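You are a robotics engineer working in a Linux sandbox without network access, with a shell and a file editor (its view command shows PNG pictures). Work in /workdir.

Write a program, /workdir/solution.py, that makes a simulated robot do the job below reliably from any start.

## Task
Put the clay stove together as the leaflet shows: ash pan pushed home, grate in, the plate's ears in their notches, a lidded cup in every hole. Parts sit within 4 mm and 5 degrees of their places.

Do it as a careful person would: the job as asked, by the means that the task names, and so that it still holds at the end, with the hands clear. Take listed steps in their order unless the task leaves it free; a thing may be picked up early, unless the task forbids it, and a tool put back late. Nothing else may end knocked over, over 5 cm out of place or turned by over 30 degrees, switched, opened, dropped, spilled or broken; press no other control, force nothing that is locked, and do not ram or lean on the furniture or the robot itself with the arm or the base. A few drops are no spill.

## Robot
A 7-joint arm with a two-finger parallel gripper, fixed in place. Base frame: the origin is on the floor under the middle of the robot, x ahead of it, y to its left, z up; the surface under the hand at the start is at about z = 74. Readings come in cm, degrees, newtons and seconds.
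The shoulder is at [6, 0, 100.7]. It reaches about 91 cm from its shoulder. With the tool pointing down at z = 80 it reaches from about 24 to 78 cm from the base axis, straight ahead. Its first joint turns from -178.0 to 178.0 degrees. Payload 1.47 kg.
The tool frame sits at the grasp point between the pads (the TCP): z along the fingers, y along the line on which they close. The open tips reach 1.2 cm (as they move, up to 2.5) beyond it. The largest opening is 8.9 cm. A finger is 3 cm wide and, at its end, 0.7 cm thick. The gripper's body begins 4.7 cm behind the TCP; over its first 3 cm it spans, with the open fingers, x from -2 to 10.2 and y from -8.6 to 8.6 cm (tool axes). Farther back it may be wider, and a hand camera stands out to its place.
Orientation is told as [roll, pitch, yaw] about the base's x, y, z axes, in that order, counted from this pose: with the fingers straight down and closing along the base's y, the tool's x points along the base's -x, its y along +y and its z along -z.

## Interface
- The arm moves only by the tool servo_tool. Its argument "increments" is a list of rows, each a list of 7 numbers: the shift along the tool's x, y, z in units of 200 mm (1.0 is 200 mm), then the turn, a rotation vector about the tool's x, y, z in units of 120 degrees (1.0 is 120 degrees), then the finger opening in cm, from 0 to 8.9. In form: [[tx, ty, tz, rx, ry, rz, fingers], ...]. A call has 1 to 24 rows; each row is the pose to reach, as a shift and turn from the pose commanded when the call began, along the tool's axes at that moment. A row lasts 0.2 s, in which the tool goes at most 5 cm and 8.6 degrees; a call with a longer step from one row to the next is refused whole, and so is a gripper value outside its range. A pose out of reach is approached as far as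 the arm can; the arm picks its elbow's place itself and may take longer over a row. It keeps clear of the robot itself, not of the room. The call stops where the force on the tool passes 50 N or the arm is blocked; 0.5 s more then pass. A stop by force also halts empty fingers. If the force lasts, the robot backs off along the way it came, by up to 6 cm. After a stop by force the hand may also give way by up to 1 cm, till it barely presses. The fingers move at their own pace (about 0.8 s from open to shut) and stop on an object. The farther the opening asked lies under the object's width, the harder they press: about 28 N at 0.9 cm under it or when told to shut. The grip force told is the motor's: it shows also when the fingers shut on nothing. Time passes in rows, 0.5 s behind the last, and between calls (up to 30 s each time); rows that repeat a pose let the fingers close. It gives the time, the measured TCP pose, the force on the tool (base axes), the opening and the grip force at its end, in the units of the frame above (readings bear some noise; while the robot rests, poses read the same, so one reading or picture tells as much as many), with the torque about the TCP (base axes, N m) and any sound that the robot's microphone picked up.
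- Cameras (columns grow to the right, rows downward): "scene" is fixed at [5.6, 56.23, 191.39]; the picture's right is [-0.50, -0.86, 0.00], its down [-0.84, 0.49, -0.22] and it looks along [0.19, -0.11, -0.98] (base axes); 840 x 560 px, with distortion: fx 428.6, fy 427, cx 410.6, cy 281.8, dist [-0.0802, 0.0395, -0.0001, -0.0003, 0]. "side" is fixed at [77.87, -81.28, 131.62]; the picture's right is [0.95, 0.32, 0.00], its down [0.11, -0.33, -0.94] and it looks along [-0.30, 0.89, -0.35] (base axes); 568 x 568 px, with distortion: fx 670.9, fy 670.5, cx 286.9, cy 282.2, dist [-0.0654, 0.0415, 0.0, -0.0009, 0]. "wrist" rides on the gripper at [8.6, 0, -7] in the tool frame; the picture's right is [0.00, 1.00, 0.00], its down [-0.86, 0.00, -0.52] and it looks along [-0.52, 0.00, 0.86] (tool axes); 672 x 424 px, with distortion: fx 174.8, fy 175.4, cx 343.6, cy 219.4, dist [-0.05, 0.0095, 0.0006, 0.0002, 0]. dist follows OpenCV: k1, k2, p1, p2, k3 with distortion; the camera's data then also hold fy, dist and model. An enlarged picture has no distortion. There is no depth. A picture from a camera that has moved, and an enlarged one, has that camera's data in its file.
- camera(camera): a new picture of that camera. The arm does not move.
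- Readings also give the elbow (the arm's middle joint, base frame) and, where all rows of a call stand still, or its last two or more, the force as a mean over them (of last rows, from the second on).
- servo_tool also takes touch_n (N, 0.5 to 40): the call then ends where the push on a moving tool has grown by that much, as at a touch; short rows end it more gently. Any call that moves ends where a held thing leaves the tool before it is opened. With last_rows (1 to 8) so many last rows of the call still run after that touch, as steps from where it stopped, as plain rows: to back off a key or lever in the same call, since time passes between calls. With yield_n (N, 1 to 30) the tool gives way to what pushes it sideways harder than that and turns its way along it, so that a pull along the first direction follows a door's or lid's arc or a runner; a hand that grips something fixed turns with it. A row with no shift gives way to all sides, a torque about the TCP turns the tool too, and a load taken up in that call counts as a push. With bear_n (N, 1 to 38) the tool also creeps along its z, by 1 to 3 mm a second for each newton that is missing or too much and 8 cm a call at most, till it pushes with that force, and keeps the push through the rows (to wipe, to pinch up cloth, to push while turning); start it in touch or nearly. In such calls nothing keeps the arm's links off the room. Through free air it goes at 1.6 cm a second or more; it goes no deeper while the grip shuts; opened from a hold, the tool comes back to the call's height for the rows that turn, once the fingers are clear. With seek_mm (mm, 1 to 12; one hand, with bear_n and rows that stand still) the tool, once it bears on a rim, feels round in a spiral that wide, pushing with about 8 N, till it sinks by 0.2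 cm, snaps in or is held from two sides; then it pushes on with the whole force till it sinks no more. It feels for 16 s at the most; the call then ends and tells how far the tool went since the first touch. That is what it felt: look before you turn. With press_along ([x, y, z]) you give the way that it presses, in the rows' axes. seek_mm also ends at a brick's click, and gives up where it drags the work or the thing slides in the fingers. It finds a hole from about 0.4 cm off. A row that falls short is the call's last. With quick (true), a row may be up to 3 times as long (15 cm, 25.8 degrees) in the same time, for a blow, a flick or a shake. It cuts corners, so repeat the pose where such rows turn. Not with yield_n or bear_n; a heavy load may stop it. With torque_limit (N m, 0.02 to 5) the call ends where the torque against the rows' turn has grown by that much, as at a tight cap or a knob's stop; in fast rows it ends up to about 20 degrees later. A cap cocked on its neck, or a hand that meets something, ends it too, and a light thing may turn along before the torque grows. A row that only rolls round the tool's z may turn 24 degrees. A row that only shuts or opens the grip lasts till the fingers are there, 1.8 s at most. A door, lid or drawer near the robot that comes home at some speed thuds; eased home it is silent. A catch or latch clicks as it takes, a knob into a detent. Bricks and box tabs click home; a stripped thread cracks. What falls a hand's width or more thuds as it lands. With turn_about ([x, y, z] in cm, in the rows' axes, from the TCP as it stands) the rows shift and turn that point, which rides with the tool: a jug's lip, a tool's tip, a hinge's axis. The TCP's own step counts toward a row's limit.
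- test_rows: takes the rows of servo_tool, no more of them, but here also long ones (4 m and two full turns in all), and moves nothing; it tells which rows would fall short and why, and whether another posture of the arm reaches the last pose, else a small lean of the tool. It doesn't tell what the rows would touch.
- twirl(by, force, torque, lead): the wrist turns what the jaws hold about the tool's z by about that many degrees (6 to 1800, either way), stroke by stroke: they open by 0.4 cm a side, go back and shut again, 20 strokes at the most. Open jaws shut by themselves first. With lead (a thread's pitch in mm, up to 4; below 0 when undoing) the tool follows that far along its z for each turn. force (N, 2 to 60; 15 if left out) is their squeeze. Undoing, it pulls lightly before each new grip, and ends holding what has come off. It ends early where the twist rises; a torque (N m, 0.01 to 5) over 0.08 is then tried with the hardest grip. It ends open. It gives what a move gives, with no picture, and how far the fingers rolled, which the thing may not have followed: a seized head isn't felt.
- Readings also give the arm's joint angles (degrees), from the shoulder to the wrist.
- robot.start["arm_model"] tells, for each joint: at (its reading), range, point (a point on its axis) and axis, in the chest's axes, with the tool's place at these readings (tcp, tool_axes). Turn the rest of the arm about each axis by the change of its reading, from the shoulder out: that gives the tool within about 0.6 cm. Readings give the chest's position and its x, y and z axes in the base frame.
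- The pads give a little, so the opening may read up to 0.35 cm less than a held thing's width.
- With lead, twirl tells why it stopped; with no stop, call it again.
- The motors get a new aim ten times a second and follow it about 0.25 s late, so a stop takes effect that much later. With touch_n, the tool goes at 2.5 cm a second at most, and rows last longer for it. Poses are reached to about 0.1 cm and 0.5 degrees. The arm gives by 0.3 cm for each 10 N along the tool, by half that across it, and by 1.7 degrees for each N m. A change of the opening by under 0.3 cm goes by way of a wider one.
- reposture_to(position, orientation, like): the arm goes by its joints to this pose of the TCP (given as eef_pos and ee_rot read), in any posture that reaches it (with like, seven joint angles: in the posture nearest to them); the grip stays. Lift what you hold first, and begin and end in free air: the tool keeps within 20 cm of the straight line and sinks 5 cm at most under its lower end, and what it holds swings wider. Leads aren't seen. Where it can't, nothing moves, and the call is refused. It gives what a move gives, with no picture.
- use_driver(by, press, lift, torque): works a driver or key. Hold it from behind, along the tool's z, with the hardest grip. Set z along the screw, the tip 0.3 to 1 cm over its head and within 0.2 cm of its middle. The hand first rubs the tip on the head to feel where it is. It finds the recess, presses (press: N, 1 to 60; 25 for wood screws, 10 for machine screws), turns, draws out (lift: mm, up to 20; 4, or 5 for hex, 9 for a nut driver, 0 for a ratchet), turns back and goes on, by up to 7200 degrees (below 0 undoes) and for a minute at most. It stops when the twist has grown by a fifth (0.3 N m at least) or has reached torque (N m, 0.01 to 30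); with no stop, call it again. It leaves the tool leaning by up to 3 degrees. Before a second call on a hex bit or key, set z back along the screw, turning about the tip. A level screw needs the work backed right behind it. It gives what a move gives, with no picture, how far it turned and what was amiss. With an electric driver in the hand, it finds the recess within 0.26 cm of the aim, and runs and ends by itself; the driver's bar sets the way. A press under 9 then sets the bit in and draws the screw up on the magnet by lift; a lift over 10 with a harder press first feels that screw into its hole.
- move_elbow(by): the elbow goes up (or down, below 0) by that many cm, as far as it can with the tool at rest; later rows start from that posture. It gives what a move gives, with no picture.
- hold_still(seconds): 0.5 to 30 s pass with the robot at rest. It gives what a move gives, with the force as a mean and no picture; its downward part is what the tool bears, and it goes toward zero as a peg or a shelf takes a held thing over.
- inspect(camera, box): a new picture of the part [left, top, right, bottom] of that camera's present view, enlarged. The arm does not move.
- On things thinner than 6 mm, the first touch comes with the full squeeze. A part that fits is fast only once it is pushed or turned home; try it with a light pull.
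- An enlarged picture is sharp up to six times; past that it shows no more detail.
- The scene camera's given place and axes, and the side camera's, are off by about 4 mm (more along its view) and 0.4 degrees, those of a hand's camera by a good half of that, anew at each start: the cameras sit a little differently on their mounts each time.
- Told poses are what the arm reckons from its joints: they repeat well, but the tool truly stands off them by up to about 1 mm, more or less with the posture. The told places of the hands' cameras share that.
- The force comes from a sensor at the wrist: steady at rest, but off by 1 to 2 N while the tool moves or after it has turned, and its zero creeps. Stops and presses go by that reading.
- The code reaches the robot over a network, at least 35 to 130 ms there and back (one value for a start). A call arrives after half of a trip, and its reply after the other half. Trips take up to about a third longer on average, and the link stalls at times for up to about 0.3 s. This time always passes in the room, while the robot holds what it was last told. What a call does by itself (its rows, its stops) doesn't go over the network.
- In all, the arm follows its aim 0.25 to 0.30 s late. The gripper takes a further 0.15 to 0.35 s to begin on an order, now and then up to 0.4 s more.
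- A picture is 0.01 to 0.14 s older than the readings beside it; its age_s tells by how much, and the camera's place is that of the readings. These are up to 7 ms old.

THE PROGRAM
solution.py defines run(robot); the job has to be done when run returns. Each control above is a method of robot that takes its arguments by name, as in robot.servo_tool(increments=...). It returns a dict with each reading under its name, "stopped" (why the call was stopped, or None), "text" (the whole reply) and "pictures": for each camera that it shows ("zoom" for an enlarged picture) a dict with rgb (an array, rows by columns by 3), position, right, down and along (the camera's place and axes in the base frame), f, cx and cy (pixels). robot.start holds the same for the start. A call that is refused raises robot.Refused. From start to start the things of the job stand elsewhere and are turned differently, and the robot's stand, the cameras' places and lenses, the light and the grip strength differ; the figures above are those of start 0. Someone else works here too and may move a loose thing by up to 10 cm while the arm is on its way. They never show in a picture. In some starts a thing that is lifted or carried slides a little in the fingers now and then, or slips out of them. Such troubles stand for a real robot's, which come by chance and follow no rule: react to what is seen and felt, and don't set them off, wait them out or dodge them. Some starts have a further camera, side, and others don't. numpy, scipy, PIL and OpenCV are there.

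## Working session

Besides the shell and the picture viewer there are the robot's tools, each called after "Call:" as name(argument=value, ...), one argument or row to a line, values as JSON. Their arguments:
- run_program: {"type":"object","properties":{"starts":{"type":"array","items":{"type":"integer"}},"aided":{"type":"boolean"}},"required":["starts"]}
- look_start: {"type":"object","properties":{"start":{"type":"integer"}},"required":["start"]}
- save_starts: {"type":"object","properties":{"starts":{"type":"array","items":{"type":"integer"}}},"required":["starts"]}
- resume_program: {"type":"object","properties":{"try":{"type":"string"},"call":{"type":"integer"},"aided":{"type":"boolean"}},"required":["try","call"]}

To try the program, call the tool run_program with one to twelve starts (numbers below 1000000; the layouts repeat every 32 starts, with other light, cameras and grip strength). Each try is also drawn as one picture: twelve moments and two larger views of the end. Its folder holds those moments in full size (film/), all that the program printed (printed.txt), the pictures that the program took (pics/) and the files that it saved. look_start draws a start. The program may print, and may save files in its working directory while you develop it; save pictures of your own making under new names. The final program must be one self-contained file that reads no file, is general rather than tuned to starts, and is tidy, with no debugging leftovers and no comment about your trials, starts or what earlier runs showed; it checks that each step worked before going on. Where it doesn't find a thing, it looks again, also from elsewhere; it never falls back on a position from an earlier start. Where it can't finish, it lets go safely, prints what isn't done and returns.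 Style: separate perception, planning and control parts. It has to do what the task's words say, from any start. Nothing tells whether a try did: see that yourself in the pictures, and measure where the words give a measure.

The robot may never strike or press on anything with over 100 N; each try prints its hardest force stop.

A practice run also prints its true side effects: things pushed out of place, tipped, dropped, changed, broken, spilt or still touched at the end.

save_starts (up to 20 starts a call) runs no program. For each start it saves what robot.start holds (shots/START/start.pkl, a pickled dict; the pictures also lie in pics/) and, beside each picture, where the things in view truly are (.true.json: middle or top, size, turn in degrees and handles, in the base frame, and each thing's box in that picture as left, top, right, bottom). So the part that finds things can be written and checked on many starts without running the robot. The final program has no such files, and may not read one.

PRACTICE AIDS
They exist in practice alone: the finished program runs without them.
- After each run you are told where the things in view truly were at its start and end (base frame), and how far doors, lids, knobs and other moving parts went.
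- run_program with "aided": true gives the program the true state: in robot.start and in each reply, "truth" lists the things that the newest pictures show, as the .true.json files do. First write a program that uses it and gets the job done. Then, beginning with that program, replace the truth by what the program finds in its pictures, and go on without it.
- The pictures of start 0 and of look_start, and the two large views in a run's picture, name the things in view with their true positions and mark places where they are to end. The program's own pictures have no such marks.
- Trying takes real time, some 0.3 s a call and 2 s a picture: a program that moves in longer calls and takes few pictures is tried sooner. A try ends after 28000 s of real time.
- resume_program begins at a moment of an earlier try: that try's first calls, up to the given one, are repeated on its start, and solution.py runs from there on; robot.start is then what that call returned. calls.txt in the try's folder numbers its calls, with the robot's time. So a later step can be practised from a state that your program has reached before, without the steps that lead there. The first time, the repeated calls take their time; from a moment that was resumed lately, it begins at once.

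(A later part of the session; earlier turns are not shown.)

```bash
cd /workdir; ls; ls dev; wc -l src/*; cat src/a_model.py src/e_job.py
```

```text
dev
pics
runs
shots
solution.py
src
start0
view
P.pkl
base.py
build.sh
col.py
drop.py
ed.py
fix20.pkl
layouts.py
leaf.pkl
lg.sh
lib.py
meas.py
meas2.py
meas3.py
montage.py
rectall.py
src_v1
src_v2
sum.py
t_conf.py
t_conf2.py
t_dims.py
t_drift.py
t_edges.py
t_ins.py
t_leaf.py
t_lid.py
t_plan.py
t_plate.py
t_q.py
t_seated.py
t_sil.py
t_stray.py
t_survey.py
wrap.py
  362 src/a_model.py
  519 src/b_perception.py
  292 src/c_planning.py
  331 src/d_control.py
  261 src/e_job.py
 1765 total
"""Puts the clay stove together: ash pan, grate, mould plate, six cups, six lids.

Lengths are in cm and angles in degrees; poses are 4 x 4 matrices in the base frame.
The file has five parts: shapes, perception, planning, control and the job itself.
"""
from collections import Counter
from dataclasses import dataclass, replace
from functools import cached_property, lru_cache, partial
from itertools import product

import cv2
import numpy as np
from scipy import ndimage
from scipy.optimize import differential_evolution, least_squares
from scipy.spatial.transform import Rotation, Slerp

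# ======================================================================================
# Shapes: poses, the hand and the parts
# ======================================================================================

TABLE_Z = 74.0
SHOULDER = np.array([6.0, 0.0, 100.7])
FINGERS_DOWN = np.diag([-1.0, 1.0, -1.0])
inverse = np.linalg.inv


class Setback(Exception):
    """A step did not work out and has to be taken up again."""


def frame(position=(0, 0, 0), turn=(0, 0, 0)):
    """The pose with this position and this rotation vector."""
    pose = np.eye(4)
    pose[:3, :3] = cv2.Rodrigues(np.radians(np.array(turn, float)))[0]
    pose[:3, 3] = position
    return pose


def upright(x, y, z, yaw=0.0):
    return frame((x, y, z), (0, 0, yaw))


def raised(pose, height):
    return frame((0, 0, height)) @ pose


def backed(tool, distance):
    """A tool pose drawn back along the fingers."""
    return tool @ frame((0, 0, -distance))


def moved(pose, points):
    return np.asarray(points, float) @ pose[:3, :3].T + pose[:3, 3]


def unit(vectors):
    return vectors / np.linalg.norm(vectors, axis=-1, keepdims=True)


def bearing(vector):
    return np.degrees(np.arctan2(vector[1], vector[0]))


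def wrapped(angle, period=360.0):
    return (angle + period / 2) % period - period / 2


def yaw_of(pose):
    return bearing(pose[:2, 0])


def tilt_of(pose):
    return np.degrees(np.arccos(np.clip(pose[2, 2], -1, 1)))


def apart(pose, other):
    """The level distance between two poses."""
    return np.linalg.norm(pose[:2, 3] - other[:2, 3])


def ring(radius, z, count=16, centre=(0, 0), span=(0, 360)):
    angles = np.radians(span[0] + (span[1] - span[0]) * (np.arange(count) + 0.5) / count)
    return np.c_[centre[0] + radius * np.cos(angles), centre[1] + radius * np.sin(angles),
                 np.full(count, float(z))]


def lattice(xs, ys, zs):
    return np.stack(np.meshgrid(xs, ys, zs, indexing="ij"), -1).reshape(-1, 3).astype(float)


def level_grid(centre, reach, step):
    """A square of points round a centre and at its height."""
    shifts = np.arange(-reach, reach + step / 2, step)
    return (lattice(shifts, shifts, [0]) + centre).reshape(len(shifts), -1, 3)


def box_points(box, spacing, margin=0.0):
    return lattice(*(np.linspace(low - margin, high + margin, int((high - low) / spacing) + 2)
                     for low, high in box))


def lathed(*profile, centre=(0, 0)):
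    """Points of a round body with these (radius, height) corners."""
    return np.vstack([ring(radius, z, int(12 + 3 * radius), centre) for radius, z in profile])


# ---- The hand ----

WIDEST = 8.9
CAMERA_PLACE = (8.6, 0.0, -7.0)


def hand_pose(position, heading, lean=0.0, roll=0.0):
    """The tool with its camera toward `heading`; a lean above 0 lifts the camera's side."""
    pose = frame(position)
    pose[:3, :3] = Rotation.from_euler(
        "ZYX", [heading + 180, lean, roll], degrees=True).as_matrix() @ FINGERS_DOWN
    return pose


def hand_angles(pose):
    """The heading, lean and roll of a tool pose."""
    return Rotation.from_matrix(pose[:3, :3] @ FINGERS_DOWN).as_euler("ZYX", degrees=True) - [180, 0, 0]


def tip_depth(opening):
    """How far the finger tips reach beyond the TCP: they swing on links 5.5 cm long."""
    return np.sqrt(5.5 ** 2 - (opening / 2 - 0.9) ** 2) - 3.0


def finger_boxes(opening):
    """The fingers and their links as (x, y, z) ranges in the tool frame."""
    pad, tip = opening / 2, tip_depth(opening)
    finger = [((-1.55, 1.55), (pad, pad + 0.75), (tip - 5.6, tip)),
              ((-0.9, 0.9), (pad + 0.7, pad + 1.4), (tip - 5.6, tip - 0.9)),
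              ((-1.7, 1.7), (pad + 0.3, pad + 2.2), (-4.7, tip - 4.0)),
              ((-0.8, 0.8), (3.0, 5.4 + 0.36 * opening), (-8.5, tip - 6.0))]
    return finger + [(x, (-y[1], -y[0]), z) for x, y, z in finger]


PALM_BOX = ((-2.8, 2.8), (-5.3, 5.3), (-8.2, -4.6))
UPPER_HAND_BOXES = [((-3.8, 3.8), (-5.3, 5.3), (-24.0, -8.2)),
                    ((-5.9, -3.0), (-2.3, 2.3), (-12.4, -8.2)),
                    ((3.0, 8.0), (-0.6, 0.6), (-13.0, -8.5)),
                    ((7.3, 10.9), (-1.4, 1.4), (-10.0, -6.3))]


@lru_cache
def hand_points(opening):
    """Points that fill the hand, in the tool frame."""
    return np.vstack([box_points(box, 1.6) for box in finger_boxes(opening)]
                     + [box_points(box, 3.5) for box in [PALM_BOX] + UPPER_HAND_BOXES])


# ---- Edges that pictures show ----

# Two ways in which redness, yellowness and brightness may rise from outside an edge to inside.
CLAY_EDGE = ((1.0, 0.0, 0.0), (1.0, 0.0, 0.0))
LID_EDGE = ((0.8, 0.5, 0.0), (0.0, 0.5, 0.2))
IRON_EDGE = ((-0.5, -0.5, -0.1), (0.0, 0.0, -0.3))
STEEL_EDGE = ((-0.7, -0.7, 0.0), (-0.4, -0.4, 0.2))
LIT_EDGE = ((0.5, 0.0, 0.7), (0.5, 0.0, 0.7))
TOP_EDGE = ((0.0, 0.3, 0.7), (0.0, 0.0, 0.6))
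HOLE_EDGE = ((-0.5, -0.5, 0.3), (0.0, 0.0, 0.5))
LID_ON_CUP_EDGE = ((-1.2, 0.5, 0.5), (-0.8, 1.0, 0.0))

# An edge is part of the outline on the side near the camera, on the far side, or always.
NEAR, FAR, ALWAYS = 1, -1, 0
EDGE = np.dtype([("point", float, 3), ("tangent", float, 3), ("side", int), ("cue", float, (2, 3))])


def edge(points, side, cue):
    """An edge through these points; seen from above, the part lies to its left."""
    samples = np.zeros(len(points), EDGE)
    samples["point"], samples["side"], samples["cue"] = points, side, cue
    samples["tangent"] = unit(np.gradient(points, axis=0, edge_order=2))
    return samples


def wall(points, bottom, top, cue):
    """The two edges of an upright wall that stands on these points."""
    return np.r_[edge(points + [0, 0, bottom], NEAR, cue), edge(points + [0, 0, top], FAR, cue)]


def line(start, end, z=0.0, count=12):
    return np.linspace((*start, z), (*end, z), count)


def twice(edges):
    """These edges and their copy half a turn round."""
    copy = edges.copy()
    copy["point"] *= [-1, -1, 1]
    copy["tangent"] *= [-1, -1, 1]
    return np.r_[edges, copy]


# ---- The parts; each has its origin under its middle ----

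WOOD, CLAY, BLACK, GREY = 1, 2, 4, 8
ANY = WOOD | CLAY | BLACK | GREY


@dataclass(frozen=True)
class Grip:
    point: tuple      # the lowest point between the pads, in the part's frame
    width: float      # the part's width there
    opening: float    # the opening with which the fingers come and go


@dataclass(eq=False)
class Kind:
    name: str
    colours: list                     # (points, the materials that a picture shows there)
    count: int = 1
    period: int = 0                   # the turn after which it looks the same; 0 if it is round
    material: int = CLAY
    solids: list = None               # the corners of the convex bodies that make it up
    columns: list = None              # (x, y, radius, bottom, top): they enclose it as an obstacle
    edges: np.ndarray = None
    seated_edges: np.ndarray = None   # the edges that show once it is in the stove
    grip: Grip = None

    @property
    def corners(self):
        return np.vstack(self.solids)

    @property
    def middle(self):
        """The middle of its main body."""
        return self.solids[0].mean(0)

    @property
    def radius(self):
        return np.linalg.norm(self.corners[:, :2], axis=1).max()


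@dataclass(eq=False)
class Part:
    kind: Kind
    pose: np.ndarray
    seated: bool = False
    astray: bool = False    # it is not known to stand upright on the table
    tries: int = 0


# The stove's door faces along its -y; its notches lie on its x axis.
STOVE_RADIUS, STOVE_HEIGHT = 11.9, 10.6
SILL_Z, GRATE_Z, PLATE_Z = 0.6, 5.0, 9.75
CHAMBER_BACK = 4.2
RIM_EDGES = twice(np.r_[edge(ring(11.87, 10.47, 60, span=(16, 164)), ALWAYS, CLAY_EDGE),
                        edge(ring(11.85, PLATE_Z, 8, span=(-9, 9)), ALWAYS, CLAY_EDGE)])
NOTCH_EDGES = twice(np.r_[edge(line((10.5, 2.8), (11.35, 2.8), 10.55, 8), ALWAYS, LIT_EDGE),
                          edge(line((11.35, -2.8), (10.5, -2.8), 10.55, 8), ALWAYS, LIT_EDGE)])
CHAMBER_EDGES = np.r_[edge(line((-3.87, -2.5), (-3.87, 2.8), 3.38, 24), ALWAYS, CLAY_EDGE),
                      edge(line((-3.0, 4.18), (3.0, 4.18), 3.38, 24), ALWAYS, CLAY_EDGE),
                      edge(line((3.87, 2.8), (3.87, -2.5), 3.38, 24), ALWAYS, CLAY_EDGE)]
CHAMBER_COLOURS = [(np.r_[lattice([-3.5, 3.5], range(-3, 4), [3.4]), lattice(range(-3, 4), [3.8], [3.4])],
                    ANY - CLAY),
                   (lattice(np.linspace(-2, 2, 9), [-4.5, -4.8], [3.4]), ANY - CLAY),
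                   (np.r_[lattice([-4.3, 4.3], range(-3, 4), [3.4]), lattice(range(-3, 4), [4.6], [3.4])],
                    CLAY)]
STOVE = Kind("stove",
             colours=[(np.r_[ring(11.2, 10.4, 32), ring(8.0, 7.5)], CLAY),
                      (ring(12.7, 10.4, 32), ANY - CLAY), (ring(1.5, 3.4, 8), ANY - CLAY)],
             columns=([(0, 0, 9.7, 0, GRATE_Z)] + [(x, y, 2.2, 4, z) for x, y, z in ring(8.8, 7, 24)]
                      + [(x, y, 2.2, 7, z) for x, y, z in ring(9.8, STOVE_HEIGHT, 24)]),
             edges=np.r_[RIM_EDGES, NOTCH_EDGES, CHAMBER_EDGES], seated_edges=np.r_[RIM_EDGES, NOTCH_EDGES])

# The pan's tray lies toward its +y, its knob toward its -y.
PAN_NOSE, PAN_KNOB = 9.7, -8.7
PAN_PUSH = Grip((0, PAN_KNOB - 2.3, 0.7), 1.0, 1.0)    # the fingers' edges cradle the knob from behind
HANDLE_EDGES = np.r_[edge(line((0.8, -7.0), (0.8, -3.5), 0.23), ALWAYS, STEEL_EDGE),
                     edge(line((-0.8, -3.5), (-0.8, -7.0), 0.23), ALWAYS, STEEL_EDGE),
                     edge(line((-3.2, -2.7), (3.2, -2.7), 2.15, 24), ALWAYS, STEEL_EDGE),
                     edge(ring(0.9, 2.9, 24, (0, PAN_KNOB)), FAR, CLAY_EDGE)]
PAN = Kind("ash pan", period=360, material=ANY - WOOD,
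           colours=[(lattice([0, -2, 2], [3.5, -0.5, 1.5, 5.5, 7.5], [1.0]), GREY),
                    (np.r_[lattice([-3, 3], range(-2, 10, 2), [1.2]),
                           lattice([-1.5, 0, 1.5], [-2, 9], [1.2])], GREY | BLACK),
                    (np.r_[lattice([-4.8, 4.8], range(-2, 10, 2), [1.2]),
                           lattice([-3, -2, 2, 3], [-4, 10.8], [1.2])], WOOD | CLAY),
                    (lattice([-0.3, 0.3], [-4.5, -5.5, -6.5], [0.3]), ANY - WOOD),
                    (ring(0.4, 2.0, 6, (0, PAN_KNOB)), CLAY)],
           solids=[box_points(((-3.7, 3.7), (-2.7, PAN_NOSE), (0, 2.15)), 3.0),
                   box_points(((-0.8, 0.8), (PAN_KNOB, -2.7), (0, 0.25)), 3.0),
                   lathed((0.9, 0), (0.9, 3.2), centre=(0, PAN_KNOB))],
           columns=([(x, y, 2.3, 0, 2.2) for x in (-1.8, 1.8) for y in (-0.8, 2.1, 4.9, 7.8)]
                    + [(0, -5, 2.0, 0, 0.3), (0, PAN_KNOB, 1.2, 0, 3.2)]),
           edges=np.r_[edge(line((3.7, -2.2), (3.7, 9.2), 2.15, 30), ALWAYS, STEEL_EDGE),
                       edge(line((3.2, 9.7), (-3.2, 9.7), 2.15, 24), ALWAYS, STEEL_EDGE),
                       edge(line((-3.7, 9.2), (-3.7, -2.2), 2.15, 30), ALWAYS, STEEL_EDGE),
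                       HANDLE_EDGES],
           seated_edges=HANDLE_EDGES, grip=Grip((0, -0.1, 0.4), 7.4, WIDEST))

GRATE = Kind("grate", material=BLACK | GREY,
             colours=[(np.r_[ring(2.2, 1.0, 8), ring(5.7, 0.7, 24)], BLACK),
                      (ring(7.2, 0.5, 24), ANY - BLACK)],
             solids=[lathed((6.3, 0), (6.3, 1.0)), lathed((0.9, 1.0), (0.9, 3.4))],
             columns=[(0, 0, 6.3, 0, 1.0), (0, 0, 1.2, 0, 3.4)],
             edges=wall(ring(6.3, 0, 90), 0.05, 0.97, IRON_EDGE),
             seated_edges=edge(ring(6.3, 0.98, 90), ALWAYS, HOLE_EDGE), grip=Grip((0, 0, 1.45), 1.8, 4.5))

# The plate's ears lie on its x axis.
PLATE_THICKNESS = 1.12
HOLES = ring(6.8, 0, 6)[:, :2]
EAR_EDGES = twice(np.r_[wall(line((10.8, -2.5), (12.6, -2.5), count=8), 0, 1.1, IRON_EDGE),
                        wall(line((13.11, -2.0), (13.11, 2.0), count=10), 0, 1.1, IRON_EDGE),
                        wall(line((12.6, 2.5), (10.8, 2.5), count=8), 0, 1.1, IRON_EDGE)])
PLATE = Kind("mould plate", period=180, material=BLACK | GREY,
             colours=[(np.r_[ring(2.5, 1.1, 6), ring(9.8, 0.8, 18), ring(6.8, 1.1, 6, span=(30, 390))], BLACK),
                      (np.vstack([ring(1.2, 0.6, 4, hole) for hole in HOLES]), ANY - BLACK),
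                      (lattice([-12.4, -11.4, 11.4, 12.4], [-1.8, 1.8], [0.8]), BLACK),
                      (np.r_[ring(11.5, 0.6, 10, span=(15, 165)), ring(11.5, 0.6, 10, span=(195, 345))],
                       ANY - BLACK)],
             solids=[lathed((10.5, 0), (10.5, PLATE_THICKNESS)), lathed((1.1, 1.0), (1.1, 4.4)),
                     box_points(((-13.1, 13.1), (-2.5, 2.5), (0, PLATE_THICKNESS)), 6.0)],
             columns=[(0, 0, 10.5, 0, 1.1), (0, 0, 1.3, 0, 4.4), (11, 0, 3.3, 0, 1.1), (-11, 0, 3.3, 0, 1.1)],
             edges=np.concatenate(
                 [twice(wall(ring(10.5, 0, 40, span=(18, 162)), 0, PLATE_THICKNESS, IRON_EDGE)), EAR_EDGES]
                 + [wall(ring(2.24, 0, 24, hole, (360, 0)), 0, PLATE_THICKNESS, IRON_EDGE) for hole in HOLES]),
             seated_edges=np.concatenate(
                 [twice(edge(ring(10.48, PLATE_THICKNESS, 40, span=(18, 162)), FAR, TOP_EDGE)), EAR_EDGES]
                 + [wall(ring(2.22, 0, 40, hole, (360, 0)), 0.08, PLATE_THICKNESS, HOLE_EDGE) for hole in HOLES]),
             grip=Grip((0, 0, 1.7), 2.2, 5.0))

CUP_HEIGHT = 2.4
CUP_IN_PLATE, LID_ON_CUP = 0.17, 1.76     # how far each lies above the part that bears it
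MOUTH_EDGES = edge(ring(2.34, 2.39, 48, span=(360, 0)), ALWAYS, LIT_EDGE)
CUP_EDGES = np.r_[wall(ring(2.68, 0, 60), 1.03, 2.36, CLAY_EDGE), MOUTH_EDGES]
CUP = Kind("cup", count=6,
           colours=[(np.r_[ring(0.8, 1.7, 4), ring(2.2, 1.7)], CLAY), (ring(3.6, 1.7), ANY - CLAY)],
           solids=[lathed((2.7, 1.0), (2.7, CUP_HEIGHT)), lathed((1.7, 0), (2.15, 1.0))],
           columns=[(0, 0, 2.7, 0, CUP_HEIGHT)],
           edges=CUP_EDGES, seated_edges=CUP_EDGES, grip=Grip((0, 0, 1.3), 5.4, 6.8))

LID = Kind("lid", count=6,
           colours=[(np.r_[ring(1.3, 1.2, 6), ring(2.1, 0.9)], CLAY), (ring(3.4, 0.9), ANY - CLAY)],
           solids=[lathed((2.65, 0.65), (2.65, 0.97)), lathed((1.9, 0), (2.2, 0.65), (2.6, 1.0), (0.9, 1.45)),
                   lathed((0.75, 1.4), (0.75, 3.35))],
           columns=[(0, 0, 2.65, 0, 1.5), (0, 0, 1.0, 0, 3.4)],
           edges=wall(ring(2.64, 0, 72), 0.65, 0.97, LID_EDGE),
           seated_edges=np.r_[edge(ring(2.655, 0.98, 72), FAR, TOP_EDGE),
                              edge(ring(2.655, 0.88, 72), NEAR, LID_ON_CUP_EDGE)],
           grip=Grip((0, 0, 1.9), 1.5, 3.4))


def on_leaflet(across, up):
    """Points of the leaflet's face, which leans back toward its +y."""
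    return moved(frame(turn=(60, 0, 0)), lattice(across, up, [0]))


LEAFLET_CORNERS = on_leaflet([-21, 21], [0, 29.7])
LEAFLET = Kind("leaflet", period=360,
               colours=[(np.r_[on_leaflet([0, -20.2, -10.1, 10.1, 20.2], [1.5, 6, 11, 16, 21]),
                               on_leaflet([-15, -5, 5, 15], [0.7])], GREY),
                        (on_leaflet([-16.5, -13.5, -6.5, -3.5, 3.5, 6.5, 13.5, 16.5], [5, 17]), ANY - GREY),
                        (lattice(range(-20, 21, 5), [-1.0], [0]), WOOD),
                        (on_leaflet([-22.3, 22.3], [1, 4, 7]), WOOD)])

SMALL_KINDS = (CUP, LID)
LOOSE_KINDS = (PAN, GRATE, PLATE, *SMALL_KINDS)



# ======================================================================================
# The job
# ======================================================================================

# Where the pan's middle lies along the stove's y axis.
PAN_CLEAR, PAN_AT_DOOR, PAN_HALF_IN = -22.8, -19.4, -14.6
PAN_HOME = CHAMBER_BACK - PAN_NOSE


def sits_at(kind, pose, goal, slack, tilt):
    """Whether a part, as measured, lies within `slack` and `tilt` of its place."""
    shift = moved(pose, kind.middle) - moved(goal, kind.middle)
    turn = wrapped(yaw_of(pose) - yaw_of(goal), kind.period or 1)
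    return np.hypot(*shift[:2]) < slack and abs(shift[2]) < 0.5 and abs(turn) < 3.5 and tilt_of(pose) < tilt


class Job:
    """Assembles the stove step by step and checks each step."""

    def __init__(self, robot):
        self.setbacks = (Setback, robot.Refused)
        self.arm = Arm(robot)
        self.eyes = Eyes(robot, self.arm)
        self.world = World(SHOULDER[:2])
        self.planner = Planner(self.world)
        self.hand = Handler(self.arm, self.eyes, self.world, self.planner)

    # ---- Finding things ----

    def wide_views(self):
        """Views of the whole table: with the arm drawn to either side, then from the wrist."""
        side = -np.copysign(80, self.eyes.scene_place[1, 3])
        self.arm.fingers = WIDEST
        for direction in (side, -side):
            self.hand.travel(polar_pose(direction, 32, TABLE_Z + 34))
            yield self.eyes.scene()
        if self.world.stove is not None:
            for point in moved(self.world.stove, ring(STOVE_RADIUS + 7, 0, 5)):
                self.hand.travel(self.planner.lookout(point, 20))
                yield self.eyes.wrist()
        for direction in np.linspace(-side, side, 5):
            self.hand.travel(polar_pose(direction, 48, TABLE_Z + 34, lean=25))
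            yield self.eyes.wrist()

    def stove_view(self, height, twist=0.0, margin=2.5):
        top = moved(self.world.stove, (0, 0, STOVE_HEIGHT))
        return self.hand.look_at(top, STOVE_RADIUS + margin, height, twist)

    def find_things(self):
        """Finds everything, then measures the stove and the wrist camera's mounting together."""
        for view in self.wide_views():
            self.world.survey(view)
            if self.world.is_complete():
                break
        if self.world.stove is None:
            raise Setback("the stove is not in sight")
        views = [self.stove_view(height, twist) for height, twist in ((16, 0), (11, -100), (9, 0), (11, 100))]
        fix, stove, share = calibrate(views, measure_empty_stove(views[0], self.world.stove)[0])
        if share < 0.45:
            self.world.stove = None
            raise Setback("the stove could not be measured")
        error = stove[:3, 3] - self.world.stove[:3, 3]
        self.eyes.correct(fix, error)
        self.world.shift(error)
        self.world.stove = stove

    def suspects(self, kind):
        """Points at which a missing part may lie: first on the stove, then on the table."""
        world = self.world
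        if kind is not PAN:
            centre = moved(world.stove, (0, 0, 3 + (GRATE_Z if kind is GRATE else PLATE_Z)))
            points = patches(world.strays_only(self.stove_view(16), kind, True), kind, centre, 24)
            yield from (point for point in points if world.is_on_stove(frame(point)))
        for view in self.wide_views():
            world.survey(view)
            if not world.lacks(kind):
                return
            points = patches(world.strays_only(view, kind, False), kind, moved(world.stove, (0, 0, 1.5)), 85)
            yield from [point for point in points
                        if world.inside_table(point) > 0 and np.linalg.norm(point - SHOULDER) < 88][:2]

    def search(self, kind):
        """Looks for missing parts of a kind, and stands up those that have fallen."""
        visited = []
        for point in self.suspects(kind):
            if all(np.linalg.norm(point - other) > 2.5 for other in visited):
                visited.append(point)
                self.world.parts.append(Part(kind, frame(point - kind.middle), astray=True))
                self.hand.rescue(self.world.parts[-1])
            if not self.world.lacks(kind):
                return

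    def loose(self, kind):
        """The part of this kind that is to be taken next."""
        for part in [part for part in self.world.parts if part.astray and (part.kind is kind or part.tries < 3)]:
            part.tries += 1
            self.hand.rescue(part)
        if self.world.lacks(kind):
            self.search(kind)
        parts = self.world.of(kind, seated=False)
        if not parts:
            raise Setback(f"no loose {kind.name} is in sight")
        return self.planner.first_of(parts)

    # ---- The ash pan ----

    def pan_at(self, y, x=0.0, lift=0.0):
        return self.world.stove @ upright(x, y, SILL_Z + lift)

    def fit_pan(self):
        pan = self.loose(PAN)
        while self.planner.in_doorway():
            self.hand.move_aside(self.planner.in_doorway()[0])
        x, y, _ = moved(inverse(self.world.stove) @ pan.pose, (0, PAN_NOSE, 0))
        if abs(x) > 0.7 or y < PAN_AT_DOOR + PAN_NOSE + 2.5:
            self.start_pan(pan)
        self.push_pan_home(pan)

    def start_pan(self, pan):
        """Slides the pan's nose into the door and lets go."""
        hand = self.hand
        if self.planner.door_grip(pan) is None:
            before_door = self.pan_at(PAN_CLEAR, lift=-SILL_Z)
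            hand.pick(pan, partial(self.planner.grip_for, goal=before_door))
            hand.set_down(before_door @ inverse(hand.hold))
        hand.pick(pan, self.planner.door_grip)

        def tool_at(y, x=0.0, lift=0.3):
            return self.pan_at(y, x, lift) @ inverse(hand.hold)

        hover = tool_at(PAN_CLEAR - 1.7, lift=3.5)
        hand.travel(hover if np.isfinite(strain(hover)) else tool_at(PAN_CLEAR, lift=3.5))
        for x in (0, 0, 0.17, -0.17, 0.34, -0.34):
            hand.look_at_load()
            if self.arm.feel(tool_at(PAN_AT_DOOR, x)):
                raise Setback("something stands before the door")
            if not self.arm.feel(tool_at(PAN_HALF_IN, x), stride=0.25):
                self.arm.feel(tool_at(PAN_HALF_IN, x, -0.1), 3, stride=0.15)
                return hand.let_go()
            hand.check_load()
            self.arm.move(tool_at(PAN_AT_DOOR, x), tool_at(PAN_CLEAR, lift=1.5), stride=0.6)
        raise Setback("the ash pan caught at the door")

    def push_pan_home(self, pan):
        """Pushes the pan by its knob till it meets the back of the chamber."""
        def behind(pose, gap):
            return grip_pose(pose @ upright(0, -gap, 0), PAN_PUSH, yaw_of(self.world.stove) - 90, 0)

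        def look(pose):
            self.arm.fingers = WIDEST
            self.hand.travel(raised(behind(pose, -1.0), 9))
            view = self.world.table_only(self.hand.close_up(PAN, pose))
            pan.pose, share = measure([view], PAN.seated_edges, pose, SLIDING)
            if share < 0.4:
                raise Setback("the ash pan's handle is not in sight")

        look(pan.pose)
        self.arm.fingers = PAN_PUSH.opening
        self.arm.move(raised(behind(pan.pose, 1.0), 4.0), stride=1.5)
        if self.arm.feel(raised(behind(pan.pose, 1.0), 0.3)):
            raise Setback("the fingers met something on the way down")
        home = self.pan_at(PAN_HOME)
        stopped = self.arm.feel(behind(home, 0.8), 10) or self.arm.feel(behind(home, -0.8), 5, stride=0.1)
        short = moved(inverse(home), behind(home, 0)[:3, 3])[1] - moved(inverse(home), self.arm.pose[:3, 3])[1]
        pan.pose = self.pan_at(PAN_HOME - short)
        self.arm.move(behind(pan.pose, 1.0), raised(behind(pan.pose, 1.5), 5), stride=1.5)
        look(pan.pose)
        if not (stopped and short < 0.3 and sits_at(PAN, pan.pose, home, slack=0.5, tilt=3.0)):
            raise Setback("the ash pan is not home")
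        pan.seated = True

    # ---- The parts that go in from above ----

    def seat(self, kind, goal, bearer=None, approach=3.5):
        """Brings a part to its place in the stove and sees that it sits there."""
        part = self.loose(kind)
        if self.planner.grip_for(part, goal) is None:
            self.hand.move_aside(part)
        self.hand.pick(part, partial(self.planner.grip_for, goal=goal))
        goal = self.hand.insert(goal, approach, bearer)
        views = [self.hand.close_up(kind, part.pose)]
        if not self.confirm(part, goal, views):
            views += [self.hand.look_at(moved(goal, kind.middle), kind.radius + 2, viewing_height(kind) + 5, twist)
                      for twist in (-80, 80)]
            part.pose = goal
            if not self.confirm(part, goal, views):
                raise Setback(f"the {kind.name} does not sit properly")

    @staticmethod
    def confirm(part, goal, views, slack=0.38, tilt=2.4):
        """Measures a part in the stove and notes whether it sits at its goal."""
        part.pose, share = measure(views, part.kind.seated_edges, part.pose, UNSETTLED)
        part.seated = share > 0.45 and sits_at(part.kind, part.pose, goal, slack, tilt)
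        part.astray = not part.seated
        if part.seated:
            part.pose = upright(*part.pose[:2, 3], goal[2, 3], yaw_of(part.pose))
        return part.seated

    def seat_all(self, kind, places):
        """Fills these places (goal, bearer), the farthest first, then looks them over from two sides."""
        for goal, bearer in sorted(places, key=lambda place: -apart(place[0], frame(SHOULDER))):
            if all(apart(goal, part.pose) > 2 for part in self.world.of(kind, seated=True)):
                self.seat(kind, goal, bearer)
        views = [self.stove_view(14, twist) for twist in (-80, 80)]
        if not all([self.confirm(part, part.pose, views, slack=0.7, tilt=8.0)
                    for part in self.world.of(kind, seated=True)]):
            raise Setback(f"a {kind.name} has come out of its place")

    def fit_grate(self):
        self.seat(GRATE, raised(self.world.stove, GRATE_Z), approach=6.5)

    def fit_plate(self):
        self.seat(PLATE, raised(self.world.stove, PLATE_Z))

    def fit_cups(self):
        plate = self.world.of(PLATE, seated=True)[0]
        self.seat_all(CUP, [(plate.pose @ upright(*hole, CUP_IN_PLATE), plate) for hole in HOLES])

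    def fit_lids(self):
        self.seat_all(LID, [(raised(cup.pose, LID_ON_CUP), cup) for cup in self.world.of(CUP, seated=True)])

    # ---- The whole ----

    def recover(self):
        """Frees the hand, and sees how things lie around it and whether the stove has stayed."""
        self.hand.free_hand()
        if self.world.stove is not None:
            self.world.notice(self.eyes.wrist(), self.arm.pose[:2, 3], 25)
            self.world.follow_stove(self.stove_view(16, margin=12))

    def withdraw(self):
        self.hand.free_hand()
        self.hand.travel(polar_pose(bearing(self.arm.pose[:3, 3] - SHOULDER), 38, TABLE_Z + 34))

    def attempt(self, name, step, tries=10):
        """Tries a step till it works, or fails so often without a further part going in; tells which."""
        failures = Counter()
        while max(failures.values(), default=0) < tries:
            try:
                if failures:
                    self.recover()
                step()
                return True
            except self.setbacks as setback:
                print(f"{name}: {setback}")
                failures[sum(part.seated for part in self.world.parts)] += 1
        return False

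    def run(self):
        steps = [("finding the parts", self.find_things), ("ash pan", self.fit_pan), ("grate", self.fit_grate),
                 ("mould plate", self.fit_plate), ("cups", self.fit_cups), ("lids", self.fit_lids)]
        while steps and self.attempt(*steps[0]):
            steps.pop(0)
        self.attempt("withdrawing", self.withdraw, 3)
        print("Not done: " + ", ".join(name for name, _ in steps) if steps else "The stove is put together.")


def run(robot):
    Job(robot).run()
```

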